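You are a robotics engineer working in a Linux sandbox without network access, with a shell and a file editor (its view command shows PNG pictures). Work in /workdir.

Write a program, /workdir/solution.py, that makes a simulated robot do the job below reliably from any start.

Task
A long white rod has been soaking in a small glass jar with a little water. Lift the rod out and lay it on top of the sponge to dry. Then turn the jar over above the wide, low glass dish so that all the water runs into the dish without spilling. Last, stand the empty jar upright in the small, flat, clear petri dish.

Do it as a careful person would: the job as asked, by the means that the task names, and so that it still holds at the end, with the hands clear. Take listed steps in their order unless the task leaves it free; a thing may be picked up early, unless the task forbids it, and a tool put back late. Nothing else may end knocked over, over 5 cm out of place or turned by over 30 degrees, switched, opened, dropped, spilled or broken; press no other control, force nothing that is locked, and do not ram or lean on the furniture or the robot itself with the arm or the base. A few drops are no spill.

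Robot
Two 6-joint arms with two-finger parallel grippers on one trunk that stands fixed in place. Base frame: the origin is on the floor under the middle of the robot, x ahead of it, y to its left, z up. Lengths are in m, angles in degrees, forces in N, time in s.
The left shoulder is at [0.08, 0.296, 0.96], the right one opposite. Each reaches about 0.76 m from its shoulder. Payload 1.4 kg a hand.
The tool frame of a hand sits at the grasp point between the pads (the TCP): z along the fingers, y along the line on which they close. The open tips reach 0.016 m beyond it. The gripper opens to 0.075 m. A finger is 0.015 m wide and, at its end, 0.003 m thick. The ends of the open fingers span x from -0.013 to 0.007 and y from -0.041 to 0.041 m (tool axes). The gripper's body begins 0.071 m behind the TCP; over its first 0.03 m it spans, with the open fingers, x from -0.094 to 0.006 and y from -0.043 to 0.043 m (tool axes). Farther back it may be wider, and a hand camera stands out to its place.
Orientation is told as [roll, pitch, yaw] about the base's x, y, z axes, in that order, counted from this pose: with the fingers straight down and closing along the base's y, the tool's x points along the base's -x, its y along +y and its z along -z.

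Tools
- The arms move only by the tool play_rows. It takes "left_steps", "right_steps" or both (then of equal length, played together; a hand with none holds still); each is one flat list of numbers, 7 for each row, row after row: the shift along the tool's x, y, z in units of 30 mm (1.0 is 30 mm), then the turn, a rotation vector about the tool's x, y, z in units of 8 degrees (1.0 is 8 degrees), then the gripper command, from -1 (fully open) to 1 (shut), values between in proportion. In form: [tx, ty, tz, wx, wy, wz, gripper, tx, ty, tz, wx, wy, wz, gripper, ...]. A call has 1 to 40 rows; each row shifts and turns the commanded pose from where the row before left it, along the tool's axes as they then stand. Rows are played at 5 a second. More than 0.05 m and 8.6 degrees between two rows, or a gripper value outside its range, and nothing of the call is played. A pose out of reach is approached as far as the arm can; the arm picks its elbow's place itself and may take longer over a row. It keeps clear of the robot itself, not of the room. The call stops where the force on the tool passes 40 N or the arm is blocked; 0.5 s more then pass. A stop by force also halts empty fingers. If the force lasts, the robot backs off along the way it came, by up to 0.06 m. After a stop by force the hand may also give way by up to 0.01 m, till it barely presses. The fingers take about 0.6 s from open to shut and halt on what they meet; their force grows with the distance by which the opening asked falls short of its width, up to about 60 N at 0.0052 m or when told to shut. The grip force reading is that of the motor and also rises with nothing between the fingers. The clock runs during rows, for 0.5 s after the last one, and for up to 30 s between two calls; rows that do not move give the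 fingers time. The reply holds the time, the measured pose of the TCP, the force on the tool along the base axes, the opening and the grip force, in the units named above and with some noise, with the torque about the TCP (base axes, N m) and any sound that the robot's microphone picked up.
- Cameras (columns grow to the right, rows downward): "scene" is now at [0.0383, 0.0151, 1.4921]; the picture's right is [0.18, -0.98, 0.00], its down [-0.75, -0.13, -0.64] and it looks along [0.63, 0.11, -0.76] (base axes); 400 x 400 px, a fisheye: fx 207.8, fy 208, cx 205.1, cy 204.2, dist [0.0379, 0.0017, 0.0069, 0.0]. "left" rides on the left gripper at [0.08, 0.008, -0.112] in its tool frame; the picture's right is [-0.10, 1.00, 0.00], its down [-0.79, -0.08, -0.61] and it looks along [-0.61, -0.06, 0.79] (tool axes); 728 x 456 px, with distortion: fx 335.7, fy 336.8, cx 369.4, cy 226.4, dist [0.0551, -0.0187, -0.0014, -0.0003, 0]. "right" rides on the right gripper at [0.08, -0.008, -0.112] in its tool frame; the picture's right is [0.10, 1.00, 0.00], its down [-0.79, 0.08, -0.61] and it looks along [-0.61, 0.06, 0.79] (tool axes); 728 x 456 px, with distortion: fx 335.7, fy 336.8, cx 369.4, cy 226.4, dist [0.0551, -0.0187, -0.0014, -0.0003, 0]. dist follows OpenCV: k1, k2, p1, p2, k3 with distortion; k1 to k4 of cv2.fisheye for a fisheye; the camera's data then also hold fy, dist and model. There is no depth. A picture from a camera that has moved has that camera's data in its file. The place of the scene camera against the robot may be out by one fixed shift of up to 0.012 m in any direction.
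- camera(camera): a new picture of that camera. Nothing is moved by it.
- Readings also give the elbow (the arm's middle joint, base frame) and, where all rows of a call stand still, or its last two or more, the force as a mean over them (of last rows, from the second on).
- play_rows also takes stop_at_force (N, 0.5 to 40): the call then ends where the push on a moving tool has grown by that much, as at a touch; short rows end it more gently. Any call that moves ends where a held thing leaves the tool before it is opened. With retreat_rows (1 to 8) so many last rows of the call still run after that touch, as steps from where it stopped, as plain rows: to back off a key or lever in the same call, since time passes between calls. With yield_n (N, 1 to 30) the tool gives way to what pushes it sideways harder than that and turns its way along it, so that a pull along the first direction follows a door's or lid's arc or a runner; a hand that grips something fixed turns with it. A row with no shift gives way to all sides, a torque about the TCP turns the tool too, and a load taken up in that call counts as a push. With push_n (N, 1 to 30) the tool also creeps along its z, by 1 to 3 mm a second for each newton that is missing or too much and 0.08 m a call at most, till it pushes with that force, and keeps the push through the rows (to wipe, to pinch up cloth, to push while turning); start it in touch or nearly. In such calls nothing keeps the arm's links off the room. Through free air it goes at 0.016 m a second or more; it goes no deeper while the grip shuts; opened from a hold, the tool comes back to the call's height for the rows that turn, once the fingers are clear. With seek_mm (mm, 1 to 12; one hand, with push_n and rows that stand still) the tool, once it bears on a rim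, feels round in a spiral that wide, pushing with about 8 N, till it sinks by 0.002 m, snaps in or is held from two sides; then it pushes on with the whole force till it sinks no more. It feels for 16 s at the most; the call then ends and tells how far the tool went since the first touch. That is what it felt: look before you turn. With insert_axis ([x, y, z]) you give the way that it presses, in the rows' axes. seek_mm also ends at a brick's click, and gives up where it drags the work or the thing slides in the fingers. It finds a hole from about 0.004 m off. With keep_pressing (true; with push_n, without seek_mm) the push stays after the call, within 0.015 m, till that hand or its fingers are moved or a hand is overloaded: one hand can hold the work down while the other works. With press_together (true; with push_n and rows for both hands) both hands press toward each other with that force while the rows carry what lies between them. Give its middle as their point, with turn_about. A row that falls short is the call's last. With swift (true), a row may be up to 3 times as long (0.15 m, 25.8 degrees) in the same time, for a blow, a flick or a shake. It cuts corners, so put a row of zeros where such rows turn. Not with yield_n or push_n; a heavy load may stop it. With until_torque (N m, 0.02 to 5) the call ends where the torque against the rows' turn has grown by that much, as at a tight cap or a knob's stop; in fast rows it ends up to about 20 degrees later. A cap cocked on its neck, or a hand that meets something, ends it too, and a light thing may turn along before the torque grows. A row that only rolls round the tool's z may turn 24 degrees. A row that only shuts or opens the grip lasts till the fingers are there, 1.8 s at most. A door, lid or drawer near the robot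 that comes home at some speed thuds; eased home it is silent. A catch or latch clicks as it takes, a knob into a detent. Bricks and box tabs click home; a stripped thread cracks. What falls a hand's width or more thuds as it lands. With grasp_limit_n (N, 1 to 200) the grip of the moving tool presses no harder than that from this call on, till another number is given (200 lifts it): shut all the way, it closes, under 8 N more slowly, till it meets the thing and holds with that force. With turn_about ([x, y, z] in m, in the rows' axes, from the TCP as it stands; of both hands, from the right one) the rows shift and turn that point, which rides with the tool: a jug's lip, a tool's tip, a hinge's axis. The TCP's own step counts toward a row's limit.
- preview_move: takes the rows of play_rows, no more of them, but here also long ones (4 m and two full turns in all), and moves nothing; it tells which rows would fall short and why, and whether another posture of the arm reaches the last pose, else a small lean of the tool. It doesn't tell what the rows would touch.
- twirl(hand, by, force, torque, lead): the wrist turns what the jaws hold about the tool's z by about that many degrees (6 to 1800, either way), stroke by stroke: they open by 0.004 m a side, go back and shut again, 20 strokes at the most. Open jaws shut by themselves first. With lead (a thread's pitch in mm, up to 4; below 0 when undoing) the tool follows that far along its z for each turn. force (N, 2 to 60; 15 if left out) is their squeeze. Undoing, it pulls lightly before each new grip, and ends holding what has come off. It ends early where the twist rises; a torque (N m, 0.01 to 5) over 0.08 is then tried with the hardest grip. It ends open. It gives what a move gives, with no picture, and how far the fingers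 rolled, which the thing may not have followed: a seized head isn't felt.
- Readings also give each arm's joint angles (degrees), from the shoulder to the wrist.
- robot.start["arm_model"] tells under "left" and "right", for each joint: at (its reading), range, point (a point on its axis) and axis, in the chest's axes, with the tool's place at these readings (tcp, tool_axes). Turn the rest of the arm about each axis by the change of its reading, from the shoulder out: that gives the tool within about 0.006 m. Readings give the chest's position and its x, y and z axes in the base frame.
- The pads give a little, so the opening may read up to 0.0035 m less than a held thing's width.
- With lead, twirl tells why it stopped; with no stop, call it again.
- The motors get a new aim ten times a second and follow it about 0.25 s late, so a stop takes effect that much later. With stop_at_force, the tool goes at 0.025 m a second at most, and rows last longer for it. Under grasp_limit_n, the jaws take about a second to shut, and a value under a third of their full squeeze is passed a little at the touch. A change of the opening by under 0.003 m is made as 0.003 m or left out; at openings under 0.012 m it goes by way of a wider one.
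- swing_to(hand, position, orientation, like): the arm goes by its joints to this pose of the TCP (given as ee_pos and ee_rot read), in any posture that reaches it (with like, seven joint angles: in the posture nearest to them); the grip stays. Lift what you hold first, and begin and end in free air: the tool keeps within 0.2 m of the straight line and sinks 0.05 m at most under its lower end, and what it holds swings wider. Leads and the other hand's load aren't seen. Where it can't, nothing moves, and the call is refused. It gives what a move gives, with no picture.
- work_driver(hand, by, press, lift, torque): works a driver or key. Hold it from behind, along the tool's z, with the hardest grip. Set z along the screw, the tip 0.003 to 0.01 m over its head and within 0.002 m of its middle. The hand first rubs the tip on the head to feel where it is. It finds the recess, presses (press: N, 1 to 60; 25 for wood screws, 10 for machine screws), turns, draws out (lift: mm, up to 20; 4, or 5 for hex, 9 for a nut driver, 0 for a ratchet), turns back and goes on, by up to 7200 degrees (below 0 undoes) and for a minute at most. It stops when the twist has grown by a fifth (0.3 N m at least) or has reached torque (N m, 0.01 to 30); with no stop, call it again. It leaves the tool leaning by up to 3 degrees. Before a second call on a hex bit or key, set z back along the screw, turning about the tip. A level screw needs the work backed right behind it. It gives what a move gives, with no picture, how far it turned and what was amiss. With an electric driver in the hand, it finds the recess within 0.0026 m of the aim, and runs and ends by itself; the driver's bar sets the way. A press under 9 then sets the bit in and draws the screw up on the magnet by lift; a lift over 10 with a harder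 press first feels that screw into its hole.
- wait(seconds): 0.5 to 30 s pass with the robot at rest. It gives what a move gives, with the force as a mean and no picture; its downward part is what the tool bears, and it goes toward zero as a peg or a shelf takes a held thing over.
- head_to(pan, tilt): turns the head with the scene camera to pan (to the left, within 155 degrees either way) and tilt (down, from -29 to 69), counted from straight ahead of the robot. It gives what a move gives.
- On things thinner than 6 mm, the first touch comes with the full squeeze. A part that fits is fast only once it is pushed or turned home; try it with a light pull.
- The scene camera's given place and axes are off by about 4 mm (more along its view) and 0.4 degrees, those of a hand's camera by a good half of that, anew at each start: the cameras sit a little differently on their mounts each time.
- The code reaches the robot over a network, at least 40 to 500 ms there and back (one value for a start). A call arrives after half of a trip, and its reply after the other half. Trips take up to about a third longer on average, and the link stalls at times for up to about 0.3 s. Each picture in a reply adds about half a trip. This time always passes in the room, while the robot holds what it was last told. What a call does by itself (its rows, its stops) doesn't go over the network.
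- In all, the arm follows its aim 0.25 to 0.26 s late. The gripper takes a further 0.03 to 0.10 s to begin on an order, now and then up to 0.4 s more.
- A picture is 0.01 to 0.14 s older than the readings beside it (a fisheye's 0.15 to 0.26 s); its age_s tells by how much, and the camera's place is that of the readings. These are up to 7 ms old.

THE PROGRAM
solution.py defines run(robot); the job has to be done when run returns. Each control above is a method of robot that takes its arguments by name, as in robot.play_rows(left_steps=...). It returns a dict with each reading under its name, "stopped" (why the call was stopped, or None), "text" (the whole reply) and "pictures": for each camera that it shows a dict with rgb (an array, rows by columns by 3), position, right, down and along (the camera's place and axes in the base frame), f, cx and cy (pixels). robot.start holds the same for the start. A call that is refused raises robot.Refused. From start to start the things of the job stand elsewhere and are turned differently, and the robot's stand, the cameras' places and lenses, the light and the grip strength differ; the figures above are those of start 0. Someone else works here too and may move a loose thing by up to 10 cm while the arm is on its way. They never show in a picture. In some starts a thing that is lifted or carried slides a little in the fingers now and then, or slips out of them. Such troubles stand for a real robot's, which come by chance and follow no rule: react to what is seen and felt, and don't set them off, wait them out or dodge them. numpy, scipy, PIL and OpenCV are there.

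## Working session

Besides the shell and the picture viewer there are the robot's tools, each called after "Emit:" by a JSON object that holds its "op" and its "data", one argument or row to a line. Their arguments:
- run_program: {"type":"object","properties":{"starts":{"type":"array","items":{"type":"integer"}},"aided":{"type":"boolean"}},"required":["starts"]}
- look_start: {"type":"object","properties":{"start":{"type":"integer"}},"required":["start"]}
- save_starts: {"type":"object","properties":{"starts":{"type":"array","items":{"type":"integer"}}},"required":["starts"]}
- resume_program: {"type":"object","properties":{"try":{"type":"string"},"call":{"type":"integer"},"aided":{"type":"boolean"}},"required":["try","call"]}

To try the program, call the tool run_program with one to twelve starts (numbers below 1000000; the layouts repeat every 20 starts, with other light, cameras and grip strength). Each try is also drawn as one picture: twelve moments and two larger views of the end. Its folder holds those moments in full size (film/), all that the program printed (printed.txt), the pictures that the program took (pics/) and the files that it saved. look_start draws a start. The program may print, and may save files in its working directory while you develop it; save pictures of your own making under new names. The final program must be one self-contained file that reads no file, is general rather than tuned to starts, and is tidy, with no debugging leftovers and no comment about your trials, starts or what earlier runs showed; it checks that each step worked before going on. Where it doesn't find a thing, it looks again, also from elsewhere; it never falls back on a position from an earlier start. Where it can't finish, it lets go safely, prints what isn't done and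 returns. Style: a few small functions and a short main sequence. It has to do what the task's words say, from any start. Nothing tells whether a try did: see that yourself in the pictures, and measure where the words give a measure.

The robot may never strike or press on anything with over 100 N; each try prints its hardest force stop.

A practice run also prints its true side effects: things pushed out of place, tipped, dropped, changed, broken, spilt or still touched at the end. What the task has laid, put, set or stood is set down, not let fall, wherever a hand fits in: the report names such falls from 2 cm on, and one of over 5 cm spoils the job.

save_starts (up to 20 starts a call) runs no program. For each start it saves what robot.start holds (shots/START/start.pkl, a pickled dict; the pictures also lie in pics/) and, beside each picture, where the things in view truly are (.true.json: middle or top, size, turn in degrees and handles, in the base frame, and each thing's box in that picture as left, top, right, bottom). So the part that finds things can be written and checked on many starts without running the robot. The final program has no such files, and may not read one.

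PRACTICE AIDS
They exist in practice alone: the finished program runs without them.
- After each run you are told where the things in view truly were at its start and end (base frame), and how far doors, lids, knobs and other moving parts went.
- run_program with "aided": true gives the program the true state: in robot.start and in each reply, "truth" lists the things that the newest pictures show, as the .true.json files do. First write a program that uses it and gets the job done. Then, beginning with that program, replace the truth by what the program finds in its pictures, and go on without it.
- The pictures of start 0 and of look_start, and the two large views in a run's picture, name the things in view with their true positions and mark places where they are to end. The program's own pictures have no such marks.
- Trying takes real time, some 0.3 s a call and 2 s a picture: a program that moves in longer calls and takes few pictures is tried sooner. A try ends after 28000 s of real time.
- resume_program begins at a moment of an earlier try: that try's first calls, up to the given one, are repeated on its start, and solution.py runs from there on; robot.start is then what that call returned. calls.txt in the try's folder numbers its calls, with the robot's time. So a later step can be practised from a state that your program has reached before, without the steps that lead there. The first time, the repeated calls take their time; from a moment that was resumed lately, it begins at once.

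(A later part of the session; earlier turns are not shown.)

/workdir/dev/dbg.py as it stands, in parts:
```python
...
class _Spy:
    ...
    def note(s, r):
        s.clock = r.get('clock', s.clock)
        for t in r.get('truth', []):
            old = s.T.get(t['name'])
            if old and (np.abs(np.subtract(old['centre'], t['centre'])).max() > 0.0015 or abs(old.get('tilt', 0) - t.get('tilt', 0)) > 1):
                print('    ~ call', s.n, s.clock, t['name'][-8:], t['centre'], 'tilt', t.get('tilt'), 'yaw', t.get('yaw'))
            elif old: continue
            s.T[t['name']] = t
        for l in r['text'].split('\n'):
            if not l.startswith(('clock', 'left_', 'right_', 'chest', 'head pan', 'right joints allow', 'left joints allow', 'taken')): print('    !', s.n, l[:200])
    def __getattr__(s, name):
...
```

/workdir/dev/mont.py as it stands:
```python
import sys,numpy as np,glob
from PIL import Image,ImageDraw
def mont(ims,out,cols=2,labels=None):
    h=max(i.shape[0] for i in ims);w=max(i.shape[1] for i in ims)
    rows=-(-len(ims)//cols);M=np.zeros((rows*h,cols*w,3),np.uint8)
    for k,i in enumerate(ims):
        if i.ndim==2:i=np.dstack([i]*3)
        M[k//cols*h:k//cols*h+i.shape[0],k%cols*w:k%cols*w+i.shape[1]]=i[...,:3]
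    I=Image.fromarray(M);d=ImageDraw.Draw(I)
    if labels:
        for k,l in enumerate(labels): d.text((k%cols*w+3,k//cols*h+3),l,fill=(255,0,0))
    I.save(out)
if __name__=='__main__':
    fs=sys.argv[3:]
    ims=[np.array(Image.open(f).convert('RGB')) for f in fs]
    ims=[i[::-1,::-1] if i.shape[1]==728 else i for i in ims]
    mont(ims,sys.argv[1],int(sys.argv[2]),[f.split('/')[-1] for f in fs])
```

View /tmp/m1.png

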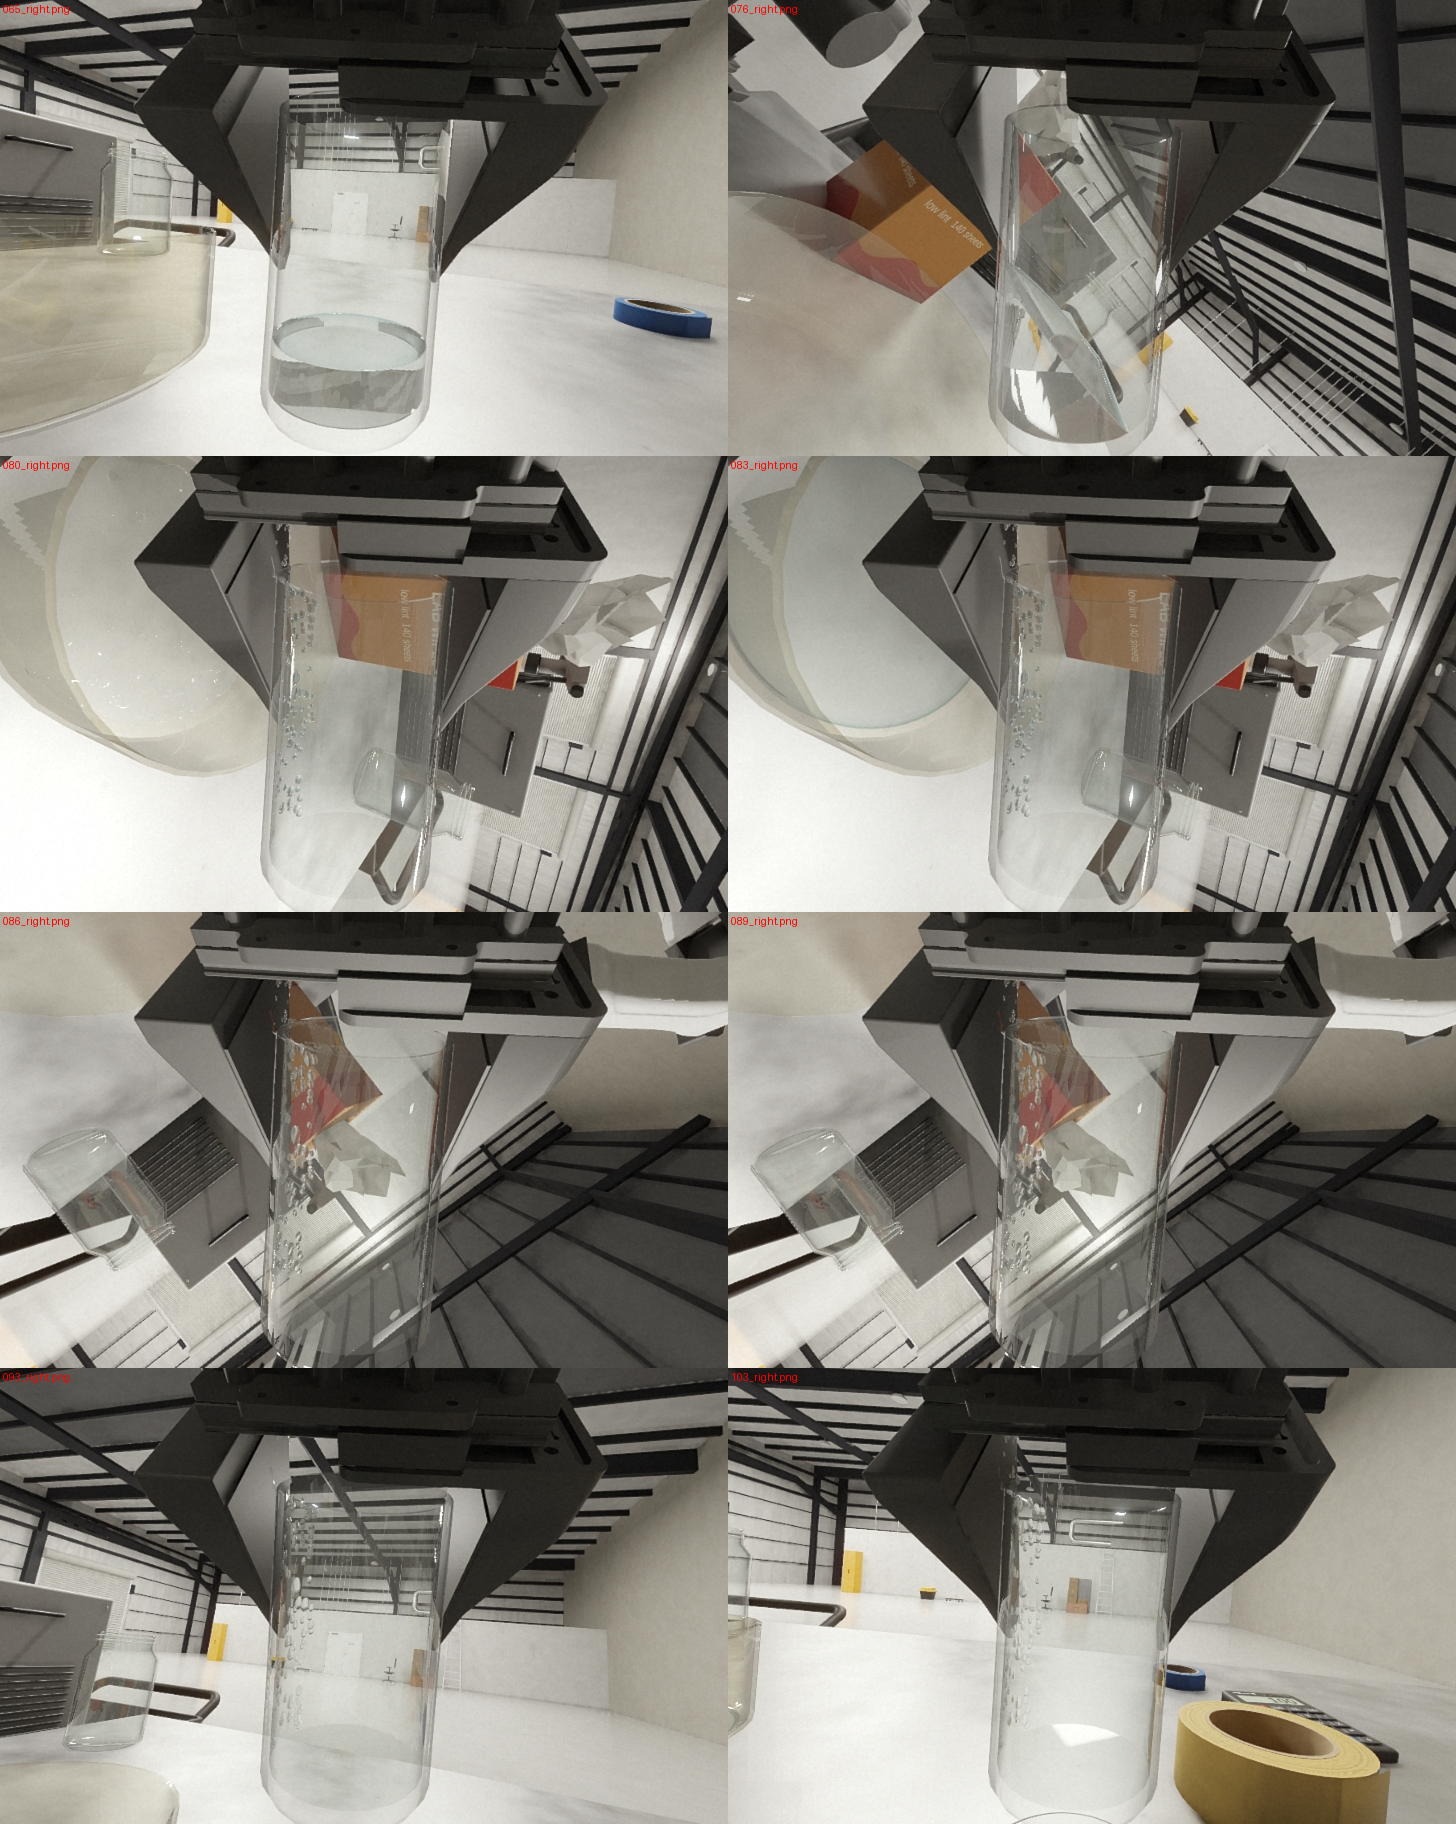

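View /tmp/m2.png

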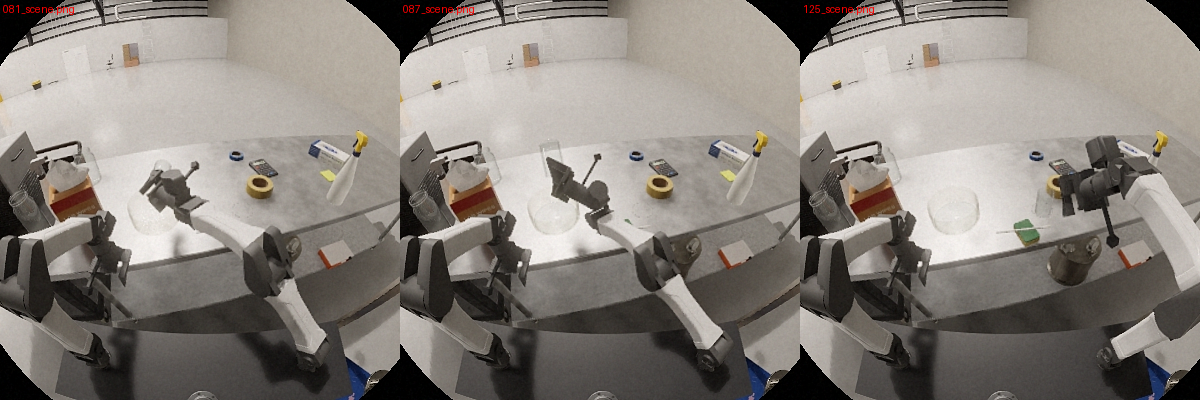

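```bash
cd /workdir/dev; sed -i "s/'left joints allow', 'taken'/'left joints allow', 'taken', 'stops so far'/" dbg.py; sh build.sh; cat build.sh
```

```text
cd /workdir/dev; cat p1_geo.py p2_vis.py p3_world.py p4_arm.py p5_job.py > sol.py; cat sol.py dbg.py > ../solution.py; python3 -c "import sol"
```

Emit:
{"op": "run_program", "data": {
  "starts": [0,1,2,4,6,7],
  "aided": true
}}

```text
start 0: the program ran to its end; ended at 187 s after 99 calls; force stops 0; side effects: none; picture: runs/026_start0/film.png
truly, at the start (base frame, m): white stirring rod middle [0.616, -0.064, 0.98], turned -45.0 degrees; sponge middle [0.492, -0.116, 0.896]; rod jar middle [0.601, -0.049, 0.935], turned -45.0 degrees; crystallising dish middle [0.506, 0.144, 0.922], turned 50.0 degrees; petri dish middle [0.618, -0.192, 0.887], turned 109.0 degrees; lab wipes box middle [0.51, 0.433, 1.051], turned -56.0 degrees; masking tape roll middle [0.736, -0.29, 0.904], turned -45.0 degrees
truly, at the end (base frame, m): white stirring rod middle [0.489, -0.112, 0.916], turned -157.0 degrees; sponge middle [0.492, -0.116, 0.896]; rod jar middle [0.617, -0.195, 0.939], turned -60.0 degrees; crystallising dish middle [0.506, 0.144, 0.922], turned 50.0 degrees; petri dish middle [0.617, -0.193, 0.887], turned 109.0 degrees; lab wipes box middle [0.51, 0.433, 1.051], turned -56.0 degrees; masking tape roll middle [0.736, -0.29, 0.904], turned -45.0 degrees
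truly, parts that move: grey spray bottle trigger turns from 0 (shut) to 20 (open) degrees: -0 at the start, -0 to -0 on the way, -0 at the end
008 [ 1.1  0.4 13.3] [ 0.  -0.4 -0.  -0.3 -0.  -0.1]
    ~ call 87 165.8 rod jar [0.62, -0.194, 0.955] tilt 2 yaw -60.0
down 0.004 [ 0.9  0.7 10.3] [ 0.1 -0.4 -0.3  0.1 -0.  -0. ]
    ~ call 88 168.0 rod jar [0.62, -0.194, 0.951] tilt 2 yaw -60.0
down 0.0 [1.7 0.6 6.9] [ 0.  -0.5 -0.2 -0.3 -0.  -0. ]
    ~ call 89 170.1 rod jar [0.619, -0.194, 0.946] tilt 2 yaw -60.0
down -0.004 [ 0.9 -0.   1.4] [-0.  -0.4 -0.3  0.1  0.  -0.1]
    ~ call 90 172.3 rod jar [0.62, -0.194, 0.942] tilt 2 yaw -60.0
down -0.008 [ 0.8 -0.  -2.4] [-0.  -0.5 -0.1 -0.1  0.  -0.1]
    ~ call 91 174.4 rod jar [0.621, -0.194, 0.94] tilt 2 yaw -60.0
down -0.012 [ 2.4  0.7 -4.2] [ 0.  -0.5 -0.2 -0.4 -0.  -0. ]
    ~ call 93 177.1 rod jar [0.617, -0.195, 0.939] tilt 0 yaw -60.0
unloaded [-0.1  0.5 -0.9] [ 0.1 -0.4  0.1 -0.1 -0.1 -0. ]
open [-1.2  0.8 -3.9] [ 0.1 -0.2  0.1  0.2  0.1 -0.1]
  loc 98 right petri OK [0.78 0.79] [ 0.614 -0.188] [-4.  4.]
  loc 98 right sponge OK [0.84 0.84] [ 0.49  -0.115 -1.602] [-2.  1.]
.........................................................................................................................................................................................................................................................................................................................................................................................................................................................................................................................................................................................................................................................................................................................................................................................................................................................................................................................................................................................................................................................................................................................................................................................................................................................................................................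...................................................................................................................................................................................................................................................

start 1: the program ran to its end; ended at 197 s after 97 calls; force stops 0; side effects: none; picture: runs/026_start1/film.png
truly, at the start (base frame, m): white stirring rod middle [0.651, -0.029, 0.98], turned -45.0 degrees; sponge middle [0.513, 0.01, 0.896]; rod jar middle [0.636, -0.014, 0.935], turned -45.0 degrees; crystallising dish middle [0.59, 0.185, 0.922], turned -127.0 degrees; petri dish middle [0.652, -0.175, 0.887], turned -57.0 degrees; lab wipes box middle [0.545, 0.468, 1.051], turned -56.0 degrees; masking tape roll middle [0.771, -0.255, 0.904], turned -45.0 degrees
truly, at the end (base frame, m): white stirring rod middle [0.511, 0.016, 0.916], turned -154.0 degrees; sponge middle [0.513, 0.01, 0.896]; rod jar middle [0.649, -0.178, 0.939], turned -60.0 degrees; crystallising dish middle [0.59, 0.185, 0.922], turned -127.0 degrees; petri dish middle [0.651, -0.176, 0.887], turned -57.0 degrees; lab wipes box middle [0.545, 0.468, 1.051], turned -56.0 degrees; masking tape roll middle [0.771, -0.255, 0.904], turned -45.0 degrees
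truly, parts that move: grey spray bottle trigger turns from 0 (shut) to 20 (open) degrees: -0 at the start, -0 to -0 on the way, -0 at the end
0.02 [ 1.  -0.4 26.1] [-0.1 -0.4 -0.4  0.2  0.1 -0. ]
    ~ call 85 173.4 rod jar [0.65, -0.178, 0.954] tilt 0 yaw -60.0
down 0.016 [ 0.9 -0.1 22.3] [-0.  -0.4 -0.3  0.1 -0.1 -0. ]
    ~ call 86 175.8 rod jar [0.649, -0.178, 0.947] tilt 0 yaw -60.0
down 0.012 [-0.4 -0.3 15.4] [ 0.  -0.5  0.3 -0.3 -0.1 -0. ]
    ~ call 87 178.3 rod jar [0.649, -0.177, 0.944] tilt 0 yaw -60.0
down 0.008 [ 0.  -0.3 12.3] [-0.1 -0.4 -0.2  0.3  0.2 -0.1]
    ~ call 88 180.8 rod jar [0.65, -0.177, 0.942] tilt 0 yaw -60.0
down 0.004 [ 0.7  0.  10.1] [-0.  -0.4 -0.3  0.2  0.1 -0. ]
    ~ call 89 183.3 rod jar [0.652, -0.177, 0.939] tilt 1 yaw -60.0
down 0.0 [ 2.2 -0.1  7.7] [-0.1 -0.5 -0.1 -0.5  0.1 -0.1]
    ~ call 91 186.2 rod jar [0.649, -0.178, 0.939] tilt 0 yaw -60.0
unloaded [ 2.4  0.9 12.2] [ 0.1 -0.2  0.2 -1.1 -0.2  0.1]
open [-0.2  0.4  9.4] [ 0.1 -0.3  0.3 -0.4 -0.2  0. ]
  loc 96 right petri OK [0.81 0.8 ] [ 0.647 -0.174] [-5.  1.]
  loc 96 right sponge OK [0.81 0.82] [0.508 0.012 0.973] [-5.  2.]
.........................................................................................................................................................................................................................................................................................................................................................................................................................................................................................................................................................................................................................................................................................................................................................................................................................................................................................................................................................................................................................................................................................................................................................................................................................................................................................................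...................................................................................................................................................................................................................................................

start 2: the program ran to its end; ended at 214 s after 96 calls; force stops 0; side effects: rod jar is still touched; picture: runs/026_start2/film.png
truly, at the start (base frame, m): white stirring rod middle [0.651, -0.029, 0.98], turned -45.0 degrees; sponge middle [0.583, -0.146, 0.896]; rod jar middle [0.636, -0.014, 0.935], turned -45.0 degrees; crystallising dish middle [0.583, 0.156, 0.922], turned -42.0 degrees; petri dish middle [0.728, -0.108, 0.887], turned 132.0 degrees; lab wipes box middle [0.545, 0.468, 1.051], turned -56.0 degrees; masking tape roll middle [0.771, -0.255, 0.904], turned -45.0 degrees
truly, at the end (base frame, m): white stirring rod middle [0.593, -0.184, 0.916], turned 101.0 degrees; sponge middle [0.59, -0.179, 0.896]; rod jar middle [0.713, -0.125, 0.941], turned -59.0 degrees; crystallising dish middle [0.583, 0.156, 0.922], turned -42.0 degrees; petri dish middle [0.768, -0.094, 0.887], turned 138.0 degrees; masking tape roll middle [0.771, -0.255, 0.904], turned -45.0 degrees; calculator middle [0.94, -0.315, 0.89], turned -65.0 degrees; lab wipes box middle [0.545, 0.468, 1.051], turned -56.0 degrees; blue tape roll middle [1.06, -0.182, 0.892], turned -45.0 degrees
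  5.5] [-0.1 -2.5 -3.2 -6.8 -0.2 -0.2]
Traceback (most recent call last):
  File "solution.py", line 848, in run
    try: _run(spy)
         ~~~~^^^^^
  File "solution.py", line 799, in run
    stand_jar(robot, arm, world, held)
    ~~~~~~~~~^^^^^^^^^^^^^^^^^^^^^^^^^
  File "solution.py", line 780, in stand_jar
    arm.bear(0)
    ~~~~~~~~^^^
  File "solution.py", line 504, in bear
    self.play(np.linspace(self.goal, self.goal - bend, 6), load)
    ~~~~~~~~~^^^^^^^^^^^^^^^^^^^^^^^^^^^^^^^^^^^^^^^^^^^^^^^^^^^
  File "solution.py", line 456, in play
    reply = self.robot.play_rows(**{self.side + "_steps": rows[part].ravel().tolist()}, **options)
  File "solution.py", line 823, in call
    r = getattr(s.r, name)(**k); s.n += 1; s.note(r)
Refused: row 1 steps farther than a row can; nothing moved
............................................................................................................................................................................................................................................................................................................................................................................................................................................................................................................................................................................................................................................................................................................................................................................................................................................................................................................................................................................................................................................................................................................................................................................................................................................................................................................................................................................................................................................................................................................................................................

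start 4: the program ran to its end; ended at 195 s after 97 calls; force stops 0; side effects: spilled 6 ml or g; something was spilt; picture: runs/026_start4/film.png
truly, at the start (base frame, m): white stirring rod middle [0.651, -0.029, 0.98], turned -45.0 degrees; sponge middle [0.501, 0.001, 0.896]; rod jar middle [0.636, -0.014, 0.935], turned -45.0 degrees; crystallising dish middle [0.596, 0.185, 0.922], turned 30.0 degrees; petri dish middle [0.553, -0.177, 0.887], turned 48.0 degrees; lab wipes box middle [0.545, 0.468, 1.051], turned -56.0 degrees; masking tape roll middle [0.771, -0.255, 0.904], turned -45.0 degrees
truly, at the end (base frame, m): white stirring rod middle [0.506, 0.0, 0.916], turned -146.0 degrees; sponge middle [0.501, 0.001, 0.896]; rod jar middle [0.506, -0.252, 0.935], turned -60.0 degrees; crystallising dish middle [0.596, 0.185, 0.922], turned 30.0 degrees; petri dish middle [0.553, -0.177, 0.887], turned 48.0 degrees; lab wipes box middle [0.545, 0.468, 1.051], turned -56.0 degrees
0
down 0.016 [ 1.4 -0.  20.6] [-0.  -0.3 -0.5  0.3  0.1 -0. ]
    ~ call 85 172.4 rod jar [0.506, -0.252, 0.944] tilt 1 yaw -59.0
down 0.012 [ 0.3 -0.2 14.8] [-0.1 -0.3 -0.2  0.2  0.1 -0. ]
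    ~ call 86 174.9 rod jar [0.507, -0.251, 0.94] tilt 1 yaw -59.0
down 0.008 [ 1.8 -0.3 11.2] [-0.1 -0.1 -0.5  0.2  0.1 -0. ]
    ~ call 87 177.3 rod jar [0.506, -0.251, 0.936] tilt 1 yaw -59.0
down 0.004 [ 1.1 -0.1  7.5] [-0.1 -0.3 -0.2  0.1  0.1  0. ]
    ~ call 88 179.8 rod jar [0.508, -0.252, 0.935] tilt 0 yaw -59.0
down 0.0 [ 3.2 -0.2  6.3] [-0.1 -0.3 -0.4 -0.4  0.  -0. ]
    ~ call 89 182.2 rod jar [0.51, -0.252, 0.935] tilt 1 yaw -59.0
down -0.004 [4.4 0.3 6.1] [-0.  -0.6 -0.4 -0.7  0.1  0. ]
    ~ call 91 185.2 rod jar [0.506, -0.252, 0.936] tilt 1 yaw -59.0
unloaded [ 2.6  0.6 10.4] [ 0.1 -0.2 -0.2 -0.6 -0.1  0. ]
open [-0.1 -0.1  6.8] [ 0.  -0.1  0.1 -0.1 -0.2  0. ]
  loc 96 right petri OK [0.68 0.65] [ 0.559 -0.173] [6. 4.]
  loc 96 right sponge OK [0.8 0.8] [0.507 0.005 0.303] [6. 4.]
............................................................................................................................................................................................................................................................................................................................................................................................................................................................................................................................................................................................................................................................................................................................................................................................................................................................................................................................................................................................................................................................................................................................................................................................................................................................................................................................................................................................................................................................................................................................................................

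start 6: the program ran to its end; ended at 247 s after 106 calls; force stops 0; side effects: none; picture: runs/026_start6/film.png
truly, at the start (base frame, m): white stirring rod middle [0.651, -0.099, 0.98], turned -45.0 degrees; sponge middle [0.503, -0.075, 0.896]; rod jar middle [0.636, -0.085, 0.935], turned -45.0 degrees; crystallising dish middle [0.562, 0.109, 0.922], turned -45.0 degrees; petri dish middle [0.549, -0.258, 0.887], turned 30.0 degrees; lab wipes box middle [0.545, 0.398, 1.051], turned -56.0 degrees; masking tape roll middle [0.771, -0.326, 0.904], turned -45.0 degrees; grey spray bottle middle [0.607, 0.573, 1.035], turned -55.0 degrees
truly, at the end (base frame, m): white stirring rod middle [0.502, -0.07, 0.916], turned -153.0 degrees; sponge middle [0.503, -0.075, 0.896]; rod jar middle [0.55, -0.262, 0.939], turned -68.0 degrees; crystallising dish middle [0.562, 0.109, 0.922], turned -45.0 degrees; petri dish middle [0.554, -0.258, 0.887], turned 31.0 degrees; lab wipes box middle [0.545, 0.398, 1.051], turned -56.0 degrees; grey spray bottle middle [0.607, 0.573, 1.035], turned -55.0 degrees
truly, parts that move: grey spray bottle trigger turns from 0 (shut) to 20 (open) degrees: -0 at the start, -0 to -0 on the way, -0 at the end
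 12.3] [-0.1 -0.2  0.2 -0.1  0.1 -0. ]
    ~ call 95 223.0 rod jar [0.55, -0.262, 0.944] tilt 1 yaw -68.0
down 0.008 [ 0.8 -0.2  9.7] [-0.1 -0.1  0.  -0.3  0.2 -0. ]
    ~ call 96 225.5 rod jar [0.549, -0.262, 0.939] tilt 1 yaw -68.0
down 0.004 [-0.5  0.4  4.9] [ 0.  -0.3  0.4 -0.4  0.   0.2]
    ~ call 97 228.1 rod jar [0.551, -0.261, 0.94] tilt 1 yaw -68.0
    ~ call 97 228.1 tri dish [0.551, -0.258, 0.887] tilt 0 yaw 30.0
down 0.0 [ 1.2 -0.   4.6] [-0.1 -0.4 -0.  -0.4  0.1  0.2]
    ~ call 98 230.7 rod jar [0.554, -0.261, 0.94] tilt 2 yaw -68.0
    ~ call 98 230.7 tri dish [0.555, -0.258, 0.887] tilt 0 yaw 30.0
down -0.004 [ 3.7 -0.3  5.1] [-0.1 -0.7 -0.  -1.1  0.1  0.2]
    ~ call 100 234.3 rod jar [0.55, -0.262, 0.939] tilt 0 yaw -68.0
unloaded [ 2.8 -0.9  8.9] [-0.1 -0.1 -0.  -0.9  0.  -0. ]
open [ 0.6 -0.8  6.7] [-0.2 -0.2  0.  -0.2  0.2 -0. ]
  loc 105 right petri OK [0.67 0.66] [ 0.541 -0.261] [-14.  -3.]
  loc 105 right sponge OK [0.8  0.81] [ 0.496 -0.077  0.916] [-7. -2.]
.........................................................................................................................................................................................................................................................................................................................................................................................................................................................................................................................................................................................................................................................................................................................................................................................................................................................................................................................................................................................................................................................................................................................................................................................................................................................................................................................................................................................................................................................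...................................................................................................

start 7: the program ran to its end; ended at 230 s after 102 calls; force stops 0; side effects: none; picture: runs/026_start7/film.png
truly, at the start (base frame, m): white stirring rod middle [0.651, -0.029, 0.98], turned -45.0 degrees; sponge middle [0.532, -0.124, 0.896]; rod jar middle [0.636, -0.014, 0.935], turned -45.0 degrees; crystallising dish middle [0.562, 0.18, 0.922], turned -45.0 degrees; petri dish middle [0.674, -0.172, 0.887], turned 118.0 degrees; lab wipes box middle [0.545, 0.468, 1.051], turned -56.0 degrees; masking tape roll middle [0.771, -0.255, 0.904], turned -45.0 degrees
truly, at the end (base frame, m): white stirring rod middle [0.533, -0.123, 0.911], turned -171.0 degrees; sponge middle [0.509, -0.089, 0.896]; rod jar middle [0.67, -0.172, 0.939], turned -50.0 degrees; crystallising dish middle [0.562, 0.18, 0.922], turned -45.0 degrees; petri dish middle [0.677, -0.171, 0.887], turned 118.0 degrees; lab wipes box middle [0.545, 0.468, 1.051], turned -56.0 degrees; masking tape roll middle [0.771, -0.255, 0.904], turned -45.0 degrees
truly, parts that move: grey spray bottle trigger turns from 0 (shut) to 20 (open) degrees: -0 at the start, -0 to -0 on the way, -0 at the end
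 90 204.8 rod jar [0.672, -0.172, 0.949] tilt 0 yaw -50.0
down 0.008 [-0.1 -0.5 10.9] [-0.  -0.3  0.1  0.   0.  -0. ]
    ~ call 91 207.3 rod jar [0.672, -0.172, 0.947] tilt 1 yaw -50.0
down 0.004 [0.2 0.2 8.7] [ 0.  -0.4 -0.1  0.  -0.  -0. ]
    ~ call 92 209.8 rod jar [0.673, -0.172, 0.941] tilt 1 yaw -50.0
down 0.0 [0.3 0.3 3.2] [ 0.  -0.4  0.3 -0.5  0.1 -0.1]
    ~ call 93 212.3 rod jar [0.673, -0.172, 0.939] tilt 1 yaw -50.0
down -0.004 [0.7 0.3 1.3] [ 0.  -0.4 -0.  -0.2  0.1 -0.1]
    ~ call 94 214.9 rod jar [0.676, -0.171, 0.94] tilt 2 yaw -50.0
    ~ call 94 214.9 tri dish [0.678, -0.171, 0.887] tilt 0 yaw 118.0
down -0.008 [3.1 0.5 1.5] [-0.  -0.6 -0.1 -0.9 -0.  -0. ]
    ~ call 96 218.3 rod jar [0.671, -0.173, 0.939] tilt 1 yaw -50.0
unloaded [0.6 0.1 6.5] [ 0.  -0.3 -0.3  0.2 -0.  -0.1]
open [-1.   0.3  3.3] [ 0.  -0.2 -0.2  0.6  0.  -0.1]
  loc 101 right petri OK [0.78 0.71] [ 0.671 -0.165] [-7.  6.]
  loc 101 right sponge -- [0.05 0.46] [ 0.528 -0.12   1.025] [ 19. -31.]
.........................................................................................................................................................................................................................................................................................................................................................................................................................................................................................................................................................................................................................................................................................................................................................................................................................................................................................................................................................................................................................................................................................................................................................................................................................................................................................................................................................................................................................................................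...................................................................................................
```

```bash
cd /workdir/runs; for s in 2 7; do echo == $s; grep -E 'sponge|ring rod|  !|^lay' 026_start$s/printed.txt | cut -c1-150 | head -40; done; echo == 4;  grep -E 'rod jar|  !|pour|petri|jar grasp|gap' 026_start4/printed.txt | cut -c1-150 | head -70
```

```text
== 2
  loc 2 scene sponge OK [-1.    0.97] [ 0.597 -0.145 -0.755] [14.  1.]
  loc 4 right sponge OK [0.9  0.89] [ 0.597 -0.144 -0.732] [14.  2.]
  loc 6 right sponge OK [0.86 0.86] [ 0.594 -0.148 -0.748] [11. -2.]
  loc 8 right sponge -- [0.45 0.46] [ 0.594 -0.148 -0.747] [11. -2.]
    ~ call 15 37.0 ring rod [0.651, -0.031, 0.979] tilt 27 yaw -45.0
    ~ call 16 41.2 ring rod [0.639, -0.023, 1.106] tilt 1 yaw -43.0
lay 0.03200000000000003 [ 0. 60.] 1 [ 2.142 42.672 67.814 40.238  6.86  77.973]
    ~ call 18 46.7 ring rod [0.585, 0.088, 1.204] tilt 77 yaw -7.0
  loc 20 scene sponge OK [0.97 0.97] [ 0.593 -0.147 -0.747] [10. -1.]
    ~ call 21 52.6 ring rod [0.587, -0.139, 1.026] tilt 89 yaw -163.0
  loc 22 right sponge -- [0.45 0.44] [ 0.593 -0.147 -0.747] [10. -1.]
  loc 23 scene sponge OK [0.97 0.97] [ 0.593 -0.147 -0.747] [10. -1.]
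    ~ call 24 58.0 ring rod [0.587, -0.139, 0.948] tilt 90 yaw -164.0
    ~ call 25 59.9 ring rod [0.588, -0.139, 0.951] tilt 90 yaw -164.0
  loc 26 right sponge -- [0.43 0.42] [ 0.593 -0.147 -0.747] [10. -1.]
  loc 27 scene sponge OK [0.96 0.96] [ 0.593 -0.147 -0.746] [10. -1.]
    ~ call 28 65.0 ring rod [0.589, -0.14, 0.939] tilt 89 yaw -164.0
    ~ call 29 66.9 ring rod [0.588, -0.14, 0.934] tilt 90 yaw -164.0
    ~ call 30 69.5 ring rod [0.589, -0.14, 0.931] tilt 89 yaw -164.0
    ~ call 31 71.4 ring rod [0.587, -0.14, 0.927] tilt 90 yaw -164.0
    ~ call 33 73.9 ring rod [0.59, -0.138, 0.916] tilt 90 yaw -161.0
  loc 40 right sponge -- [0.28 0.34] [ 0.593 -0.147 -0.746] [10. -1.]
  loc 73 right sponge OK [0.68 0.67] [ 0.592 -0.148 -0.748] [ 9. -2.]
    ~ call 76 175.7 ring rod [0.597, -0.185, 0.916] tilt 90 yaw 102.0
    ~ call 76 175.7 sponge [0.589, -0.179, 0.896] tilt None yaw None
    ~ call 80 183.4 ring rod [0.595, -0.184, 0.916] tilt 90 yaw 101.0
    ~ call 82 186.7 ring rod [0.593, -0.184, 0.916] tilt 90 yaw 101.0
== 7
  loc 2 scene sponge OK [-1.    0.98] [ 0.534 -0.103  1.028] [ 2. 21.]
  loc 4 right sponge -- [0.49 0.51] [ 0.534 -0.104  1.028] [ 2. 20.]
  loc 6 right sponge OK [0.93 0.92] [ 0.532 -0.117  1.017] [-0.  7.]
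  loc 8 right sponge -- [0.21 0.21] [ 0.53  -0.119  1.02 ] [-2.  5.]
    ~ call 16 41.8 ring rod [0.639, -0.012, 1.101] tilt 3 yaw -41.0
lay 0.03200000000000003 [ 0. 70.] 1 [ 6.556 38.425 70.968 51.205  4.952 76.229]
    ~ call 18 47.4 ring rod [0.59, 0.091, 1.189] tilt 76 yaw -5.0
  loc 20 scene sponge OK [0.98 0.98] [ 0.528 -0.119  1.023] [-4.  5.]
    ~ call 21 53.5 ring rod [0.53, -0.122, 1.007] tilt 91 yaw -160.0
  loc 22 right sponge -- [0.49 0.49] [ 0.528 -0.119  1.023] [-4.  5.]
  loc 23 scene sponge OK [0.98 0.98] [ 0.528 -0.119  1.023] [-4.  5.]
    ~ call 24 59.2 ring rod [0.529, -0.122, 0.929] tilt 91 yaw -160.0
    ~ call 25 61.1 ring rod [0.529, -0.121, 0.933] tilt 91 yaw -160.0
  loc 26 right sponge -- [0.52 0.51] [ 0.528 -0.119  1.023] [-4.  5.]
  loc 27 scene sponge OK [0.91 0.91] [ 0.528 -0.119  1.023] [-4.  5.]
    ~ call 28 66.1 ring rod [0.531, -0.121, 0.921] tilt 91 yaw -160.0
    ~ call 29 68.0 ring rod [0.533, -0.121, 0.916] tilt 91 yaw -160.0
    ~ call 30 70.6 ring rod [0.538, -0.119, 0.915] tilt 91 yaw -160.0
    ~ call 30 70.6 sponge [0.527, -0.12, 0.896] tilt None yaw None
    ~ call 31 72.5 ring rod [0.533, -0.12, 0.915] tilt 92 yaw -161.0
    ~ call 31 72.5 sponge [0.518, -0.113, 0.896] tilt None yaw None
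    ~ call 32 74.4 sponge [0.516, -0.108, 0.896] tilt None yaw None
    ~ call 33 76.4 ring rod [0.534, -0.122, 0.914] tilt 92 yaw -161.0
    ~ call 33 76.4 sponge [0.513, -0.101, 0.896] tilt None yaw None
    ~ call 34 78.3 ring rod [0.532, -0.122, 0.913] tilt 92 yaw -161.0
    ~ call 34 78.3 sponge [0.51, -0.093, 0.896] tilt None yaw None
    ~ call 35 78.3 sponge [0.51, -0.091, 0.896] tilt None yaw None
    ~ call 36 80.8 ring rod [0.533, -0.124, 0.911] tilt 106 yaw -169.0
    ~ call 36 80.8 sponge [0.509, -0.089, 0.896] tilt None yaw None
  loc 43 right sponge -- [0.09 0.29] [ 0.528 -0.119  1.023] [ 19. -30.]
  loc 78 right sponge -- [0.   0.14] [ 0.529 -0.119  1.025] [ 20. -30.]
  loc 101 right sponge -- [0.05 0.46] [ 0.528 -0.12   1.025] [ 19. -31.]
== 4
  loc 4 right petri OK [-1.    0.43] [ 0.557 -0.175] [4. 2.]
  loc 6 right petri OK [0.73 0.71] [ 0.558 -0.175] [5. 2.]
  loc 8 right petri -- [0.   0.01] [ 0.56  -0.174] [7. 3.]
    ~ call 15 33.4 rod jar [0.637, -0.017, 0.935] tilt 0 yaw -46.0
rod gap 0.0066
rod gap 0.0067
  loc 22 right petri OK [0.81 0.87] [ 0.559 -0.173] [6. 4.]
  loc 26 right petri -- [0.29 0.27] [ 0.559 -0.174] [6. 3.]
  loc 41 right petri -- [0.   0.04] [ 0.559 -0.173] [6. 4.]
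jar grasp 0.012756307245797686 [ 0. 32.] 0.065
jar gap 0.0624
    ~ call 51 101.4 rod jar [0.638, -0.015, 0.936] tilt 0 yaw -46.0
    ~ call 52 104.3 rod jar [0.638, -0.015, 0.968] tilt 1 yaw -46.0
    ~ call 53 105.9 rod jar [0.64, -0.014, 0.978] tilt 2 yaw -46.0
jar gap 0.0624 [-0.121 -0.039 -0.653  0.138  0.171  0.112]
pour 0.03 [0.588 0.079 1.057] 3 [34. 54. 25. 40.  7. -5.]
pour 0.03 [0.618 0.053 1.084] 23 [ 31.  51.  30.  34.  10. -30.]
pour 0.03 [0.643 0.054 1.111] 46 [ 31.  53.  25.  31.  10. -55.]
pour 0.03 [0.657 0.08  1.104] 67 [ 34.  52.  37.  15.   8. -75.]
pour 0.03 [0.648 0.095 1.104] 79 [ 36.  50.  43.  11.   6. -90.]
pour 0.03 [0.635 0.111 1.105] 91 [  38.   48.   48.    7.    4. -103.]
pour 0.03 [0.621 0.122 1.128] 100 [  39.   46.   51.    5.    3. -113.]
pour 0.03 [0.6   0.109 1.123] 109 [  40.   40.   77.  -30.    2. -112.]
pour 0.03 [0.593 0.103 1.115] 121 [  33.   47.   81.  -56.   28. -111.]
pour 0.03 [0.578 0.094 1.142] 136 [  31.   55.   73.  -74.   38. -107.]
    ~ call 55 109.3 rod jar [0.63, -0.019, 1.059] tilt 3 yaw -46.0
pour 0.03 [0.588 0.079 1.057] 3 [34. 54. 25. 40.  7. -5.]
pour 0.03 [0.618 0.052 1.084] 23 [ 31.  51.  30.  34.  10. -30.]
pour 0.03 [0.643 0.054 1.111] 46 [ 31.  53.  25.  31.  10. -55.]
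pour 0.03 [0.657 0.08  1.104] 67 [ 34.  52.  37.  15.   8. -75.]
pour 0.03 [0.648 0.095 1.104] 79 [ 36.  50.  43.  11.   6. -90.]
pour 0.03 [0.635 0.111 1.105] 91 [  38.   48.   48.    7.    4. -103.]
pour 0.03 [0.62  0.122 1.128] 100 [  39.   46.   51.    5.    3. -113.]
pour 0.03 [0.6   0.109 1.123] 109 [  40.   40.   77.  -30.    2. -112.]
pour 0.03 [0.593 0.103 1.115] 121 [  33.   47.   81.  -56.   28. -111.]
pour 0.03 [0.578 0.094 1.142] 136 [  31.   55.   73.  -74.   38. -107.]
    ~ call 58 114.0 rod jar [0.583, 0.07, 1.062] tilt 4 yaw -31.0
    ~ call 59 118.7 rod jar [0.637, 0.044, 1.119] tilt 46 yaw -3.0
    ~ call 61 126.9 rod jar [0.621, 0.111, 1.142] tilt 101 yaw 93.0
    ~ call 66 134.5 rod jar [0.568, 0.083, 1.162] tilt 139 yaw 172.0
    ~ call 71 146.4 rod jar [0.63, -0.017, 1.064] tilt 4 yaw -46.0
jar gap 0.0623
    ~ call 73 150.5 rod jar [0.393, -0.111, 1.093] tilt 21 yaw -60.0
  loc 74 right petri OK [0.75 0.17] [ 0.56  -0.173] [7. 4.]
    ~ call 75 154.2 rod jar [0.431, -0.115, 1.028] tilt 13 yaw -59.0
  loc 76 right petri OK [0.69 0.58] [ 0.559 -0.173] [6. 4.]
    ~ call 77 158.6 rod jar [0.508, -0.252, 0.986] tilt 0 yaw -59.0
    ~ call 78 160.2 rod jar [0.507, -0.252, 0.982] tilt 1 yaw -59.0
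    ~ call 80 163.1 rod jar [0.508, -0.252, 0.956] tilt 1 yaw -59.0
    ~ call 81 164.7 rod jar [0.506, -0.252, 0.954] tilt 1 yaw -59.0
    ~ call 83 167.5 rod jar [0.507, -0.252, 0.952] tilt 1 yaw -59.0
    ~ call 84 170.0 rod jar [0.507, -0.251, 0.95] tilt 1 yaw -59.0
    ~ call 85 172.4 rod jar [0.506, -0.252, 0.944] tilt 1 yaw -59.0
    ~ call 86 174.9 rod jar [0.507, -0.251, 0.94] tilt 1 yaw -59.0
    ~ call 87 177.3 rod jar [0.506, -0.251, 0.936] tilt 1 yaw -59.0
    ~ call 88 179.8 rod jar [0.508, -0.252, 0.935] tilt 0 yaw -59.0
    ~ call 89 182.2 rod jar [0.51, -0.252, 0.935] tilt 1 yaw -59.0
    ~ call 91 185.2 rod jar [0.506, -0.252, 0.936] tilt 1 yaw -59.0
  loc 96 right petri OK [0.68 0.65] [ 0.559 -0.173] [6. 4.]
```

```bash
cd /workdir/runs; grep -E ' jar (OK|--)|settle' 026_start4/printed.txt | cut -c1-150 | head -20; echo;  grep -E 'loc' 026_start7/printed.txt | cut -c1-150 | head -24;  grep -E 'settle|ring' 026_start7/printed.txt | cut -c1-150 | head -24; ls 026_start4/pics | grep png | tr '\n' ' '; echo; ls 026_start7/pics | grep png | tr '\n' ' '
```

```text
  loc 2 scene jar OK [-1.    0.91] [ 0.624 -0.006] [-12.   8.]
  loc 4 right jar OK [0.87 0.87] [ 0.638 -0.009] [2. 5.]
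  loc 6 right jar OK [0.86 0.87] [ 0.641 -0.011] [5. 3.]
  loc 8 right jar OK [0.83 0.85] [ 0.642 -0.01 ] [6. 4.]
  loc 9 scene jar OK [0.86 0.87] [ 0.643 -0.01 ] [7. 4.]
  loc 9 right rod in jar OK [1. 1.] [ 0.643 -0.01  -0.78   0.457] [7. 4.]
  settle 10 0 first [-0.   0.3  0.  -0.1 -0.2  0.3] left [-0.9  0.3  3. ] trim [0. 0. 0. 0. 0. 0.]
  loc 11 right jar -- [0.19 0.42] [ 0.643 -0.01 ] [7. 4.]
  loc 11 right rod in jar OK [0.85 0.85] [ 0.643 -0.01  -0.785  0.455] [7. 4.]
  settle 12 0 first [ 0.1  0.1 -0.  -0.1  0.1  0.1] left [ 0.1 -1.1  0.3] trim [0. 0. 0. 0. 0. 0.]
  loc 13 right rod in jar OK [0.83 0.84] [ 0.644 -0.01  -0.784  0.456] [8. 4.]
  loc 22 right jar OK [0.81 0.82] [ 0.643 -0.01 ] [6. 7.]
  settle 24 1 first [-0.2 -0.3 -0.5  0.2  0.2  0.1] left [-0.7 -1.  -1.1] trim [-0.1 -0.2 -0.2  0.1  0.1  0.1]
  settle 28 2 first [-0.   0.3  0.1 -0.3  0.1  0. ] left [-0.4 -0.5 -0.8] trim [-0.1  0.1 -0.1 -0.3  0.2  0.1]
  settle 31 1 first [0.1 0.1 0.1 0.2 0.  0. ] left [1.2 0.  1.8] trim [-0.1  0.2 -0.1 -0.2  0.2  0.1]
  loc 41 right jar OK [0.91 0.91] [ 0.641 -0.01 ] [4. 7.]
  settle 42 0 first [-0.1 -0.1 -0.4  0.4 -0.  -0.2] left [-0.6  0.7 -2.4] trim [-0.1  0.2 -0.1 -0.2  0.2  0.1]
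  loc 43 right jar OK [0.93 0.94] [ 0.642 -0.011] [5. 6.]
  settle 44 0 first [-0.1  0.  -0.4  0.3  0.1 -0.1] left [-0.6  0.2 -1.6] trim [-0.1  0.2 -0.1 -0.2  0.2  0.1]
  loc 45 right jar OK [0.79 0.78] [ 0.642 -0.011] [5. 6.]

  loc 2 scene sponge OK [-1.    0.98] [ 0.534 -0.103  1.028] [ 2. 21.]
  loc 2 scene jar OK [-1.    0.89] [0.641 0.008] [ 5. 22.]
  loc 2 scene dish OK [-1.    0.97] [0.564 0.201] [ 2. 21.]
  loc 4 right sponge -- [0.49 0.51] [ 0.534 -0.104  1.028] [ 2. 20.]
  loc 4 right jar OK [0.78 0.79] [0.638 0.002] [ 2. 16.]
  loc 4 right dish OK [0.85 0.85] [0.56  0.191] [-2. 11.]
  loc 4 right petri OK [-1.   0.9] [ 0.672 -0.165] [-2.  7.]
  loc 6 right sponge OK [0.93 0.92] [ 0.532 -0.117  1.017] [-0.  7.]
  loc 6 right jar OK [0.84 0.85] [ 0.639 -0.005] [3. 9.]
  loc 6 right dish OK [0.89 0.89] [0.56 0.19] [-2. 10.]
  loc 6 right petri OK [0.84 0.85] [ 0.672 -0.166] [-2.  6.]
  loc 8 right sponge -- [0.21 0.21] [ 0.53  -0.119  1.02 ] [-2.  5.]
  loc 8 right jar OK [0.82 0.88] [ 0.637 -0.005] [1. 9.]
  loc 8 right dish OK [0.87 0.87] [0.557 0.189] [-5.  9.]
  loc 8 right petri OK [0.61 0.59] [ 0.67  -0.165] [-4.  7.]
  loc 9 scene jar OK [0.8  0.86] [ 0.633 -0.006] [-3.  8.]
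  loc 9 right rod in jar OK [1. 1.] [ 0.633 -0.006 -0.813  0.449] [-3.  8.]
  loc 11 right jar -- [0.39 0.48] [ 0.633 -0.006] [-3.  8.]
  loc 11 right rod in jar OK [0.83 0.84] [ 0.633 -0.006 -0.818  0.448] [-3.  8.]
  loc 13 right rod in jar OK [0.83 0.82] [ 0.633 -0.006 -0.817  0.449] [-3.  8.]
  loc 20 scene sponge OK [0.98 0.98] [ 0.528 -0.119  1.023] [-4.  5.]
  loc 22 right sponge -- [0.49 0.49] [ 0.528 -0.119  1.023] [-4.  5.]
  loc 22 right jar -- [0.   0.22] [ 0.633 -0.006] [-3.  8.]
  loc 22 right petri OK [0.82 0.8 ] [ 0.67  -0.165] [-4.  7.]
  settle 10 0 first [-0.1 -0.5  0.  -0.   0.3 -0. ] left [ 0.6  1.1 -4.6] trim [0. 0. 0. 0. 0. 0.]
  settle 12 0 first [-0.   0.2 -0.1 -0.3  0.2  0. ] left [-0.6 -0.5  0.4] trim [0. 0. 0. 0. 0. 0.]
    ~ call 16 41.8 ring rod [0.639, -0.012, 1.101] tilt 3 yaw -41.0
    ~ call 18 47.4 ring rod [0.59, 0.091, 1.189] tilt 76 yaw -5.0
    ~ call 21 53.5 ring rod [0.53, -0.122, 1.007] tilt 91 yaw -160.0
    ~ call 24 59.2 ring rod [0.529, -0.122, 0.929] tilt 91 yaw -160.0
    ~ call 25 61.1 ring rod [0.529, -0.121, 0.933] tilt 91 yaw -160.0
  settle 24 1 first [-0.  -0.5 -0.1 -0.   0.5 -0.1] left [-0.3 -1.  -2.1] trim [-0.  -0.3 -0.  -0.   0.2 -0.1]
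    ~ call 28 66.1 ring rod [0.531, -0.121, 0.921] tilt 91 yaw -160.0
    ~ call 29 68.0 ring rod [0.533, -0.121, 0.916] tilt 91 yaw -160.0
  settle 28 1 first [ 0.1  0.3  0.1 -0.4  0.1  0.2] left [ 1.1 -0.2 -0.8] trim [ 0.  -0.1  0.  -0.2  0.3  0. ]
    ~ call 30 70.6 ring rod [0.538, -0.119, 0.915] tilt 91 yaw -160.0
    ~ call 31 72.5 ring rod [0.533, -0.12, 0.915] tilt 92 yaw -161.0
    ~ call 33 76.4 ring rod [0.534, -0.122, 0.914] tilt 92 yaw -161.0
    ~ call 34 78.3 ring rod [0.532, -0.122, 0.913] tilt 92 yaw -161.0
  settle 30 4 first [ 0.1 -0.1  0.5  1.1 -0.4 -0.2] left [-0.2 -0.7  1.9] trim [ 0.2  0.1  0.7  0.4 -0.3 -0.3]
    ~ call 36 80.8 ring rod [0.533, -0.124, 0.911] tilt 106 yaw -169.0
  settle 44 1 first [-0.  -0.2 -0.3 -0.7  0.1  0.3] left [-1.6 -1.2 -3.6] trim [ 0.2 -0.   0.5  0.  -0.3 -0.1]
  settle 47 1 first [-0.3  0.  -0.2 -0.4  0.6 -0.1] left [-0.7 -0.5 -1.5] trim [-0.   0.   0.4 -0.2 -0.  -0.2]
  settle 50 0 first [ 0.   0.  -0.3  0.  -0.1  0.2] left [-0.8 -0.5 -1.8] trim [-0.   0.   0.4 -0.2 -0.  -0.2]
  settle 51 0 first [-0.   0.2 -0.4  0.1 -0.2  0.3] left [-1.2  0.2 -1. ] trim [-0.   0.   0.4 -0.2 -0.  -0.2]
  settle 56 0 first [-0.  -0.1  0.3 -0.7 -0.3  0.3] left [-1.5  0.1 -1.7] trim [-0.   0.   0.4 -0.2 -0.  -0.2]
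  settle 62 0 first [-0.  -0.7  0.4 -0.9 -0.3 -0.8] left [-1.3  1.4 -9.2] trim [-0.   0.   0.4 -0.2 -0.  -0.2]
  settle 81 0 first [-0.   0.   0.4 -0.3  0.2  0.2] left [ 0.2 -0.2  2.6] trim [-0.   0.   0.4 -0.2 -0.  -0.2]
000_left.png 000_right.png 000_scene.png 002_scene.png 005_right.png 008_right.png 011_right.png 012_scene.png 014_right.png 017_right.png 022_right.png 024_right.png 026_scene.png 028_right.png 029_scene.png 033_right.png 034_scene.png 041_right.png 045_right.png 049_right.png 052_right.png 055_right.png 057_right.png 061_right.png 064_right.png 069_right.png 071_right.png 072_scene.png 076_right.png 079_right.png 080_scene.png 082_right.png 085_right.png 086_scene.png 088_right.png 091_right.png 093_right.png 096_right.png 099_right.png 103_right.png 113_right.png 116_right.png 120_right.png 121_scene.png 
000_left.png 000_right.png 000_scene.png 002_scene.png 005_right.png 008_right.png 011_right.png 012_scene.png 015_right.png 017_right.png 023_right.png 026_right.png 027_scene.png 030_right.png 031_scene.png 035_right.png 036_scene.png 046_right.png 050_right.png 054_right.png 057_right.png 061_right.png 065_right.png 069_right.png 071_right.png 075_right.png 078_right.png 079_scene.png 083_right.png 086_right.png 087_scene.png 089_right.png 091_right.png 093_scene.png 095_right.png 099_right.png 102_right.png 104_right.png 106_right.png 111_right.png 122_right.png 125_right.png 129_right.png 130_scene.png 
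```

```bash
cd /workdir/runs; grep -E 'right jar (OK|--)' 026_start4/printed.txt | tail -4; A=026_start4/pics; B=026_start7/pics; python ../dev/mont.py /tmp/m1.png 2 $A/055_right.png $A/061_right.png $B/030_right.png $B/035_right.png $B/046_right.png $B/050_right.png 026_start2/pics/0[3-4]*_right.png; cat 026_start7/calls.txt | sed -n '28,52p' | cut -c1-100
```

```text
  loc 41 right jar OK [0.91 0.91] [ 0.641 -0.01 ] [4. 7.]
  loc 43 right jar OK [0.93 0.94] [ 0.642 -0.011] [5. 6.]
  loc 45 right jar OK [0.79 0.78] [ 0.642 -0.011] [5. 6.]
  loc 48 right jar OK [0.44 0.64] [0.669 0.069] [32. 86.]
28 66.1 s play_rows
29 68.0 s play_rows
30 70.6 s play_rows
31 72.5 s play_rows
32 74.4 s play_rows
33 76.4 s play_rows
34 78.3 s play_rows
35 78.7 s camera
36 80.8 s play_rows
37 82.7 s play_rows
38 83.1 s camera
39 87.0 s play_rows
40 89.0 s play_rows
41 89.5 s camera
42 95.4 s play_rows
43 95.7 s camera
44 101.8 s play_rows
45 103.7 s play_rows
46 104.1 s camera
47 107.6 s play_rows
48 109.5 s play_rows
49 109.8 s camera
50 113.2 s play_rows
51 116.6 s play_rows
52 117.0 s camera
```

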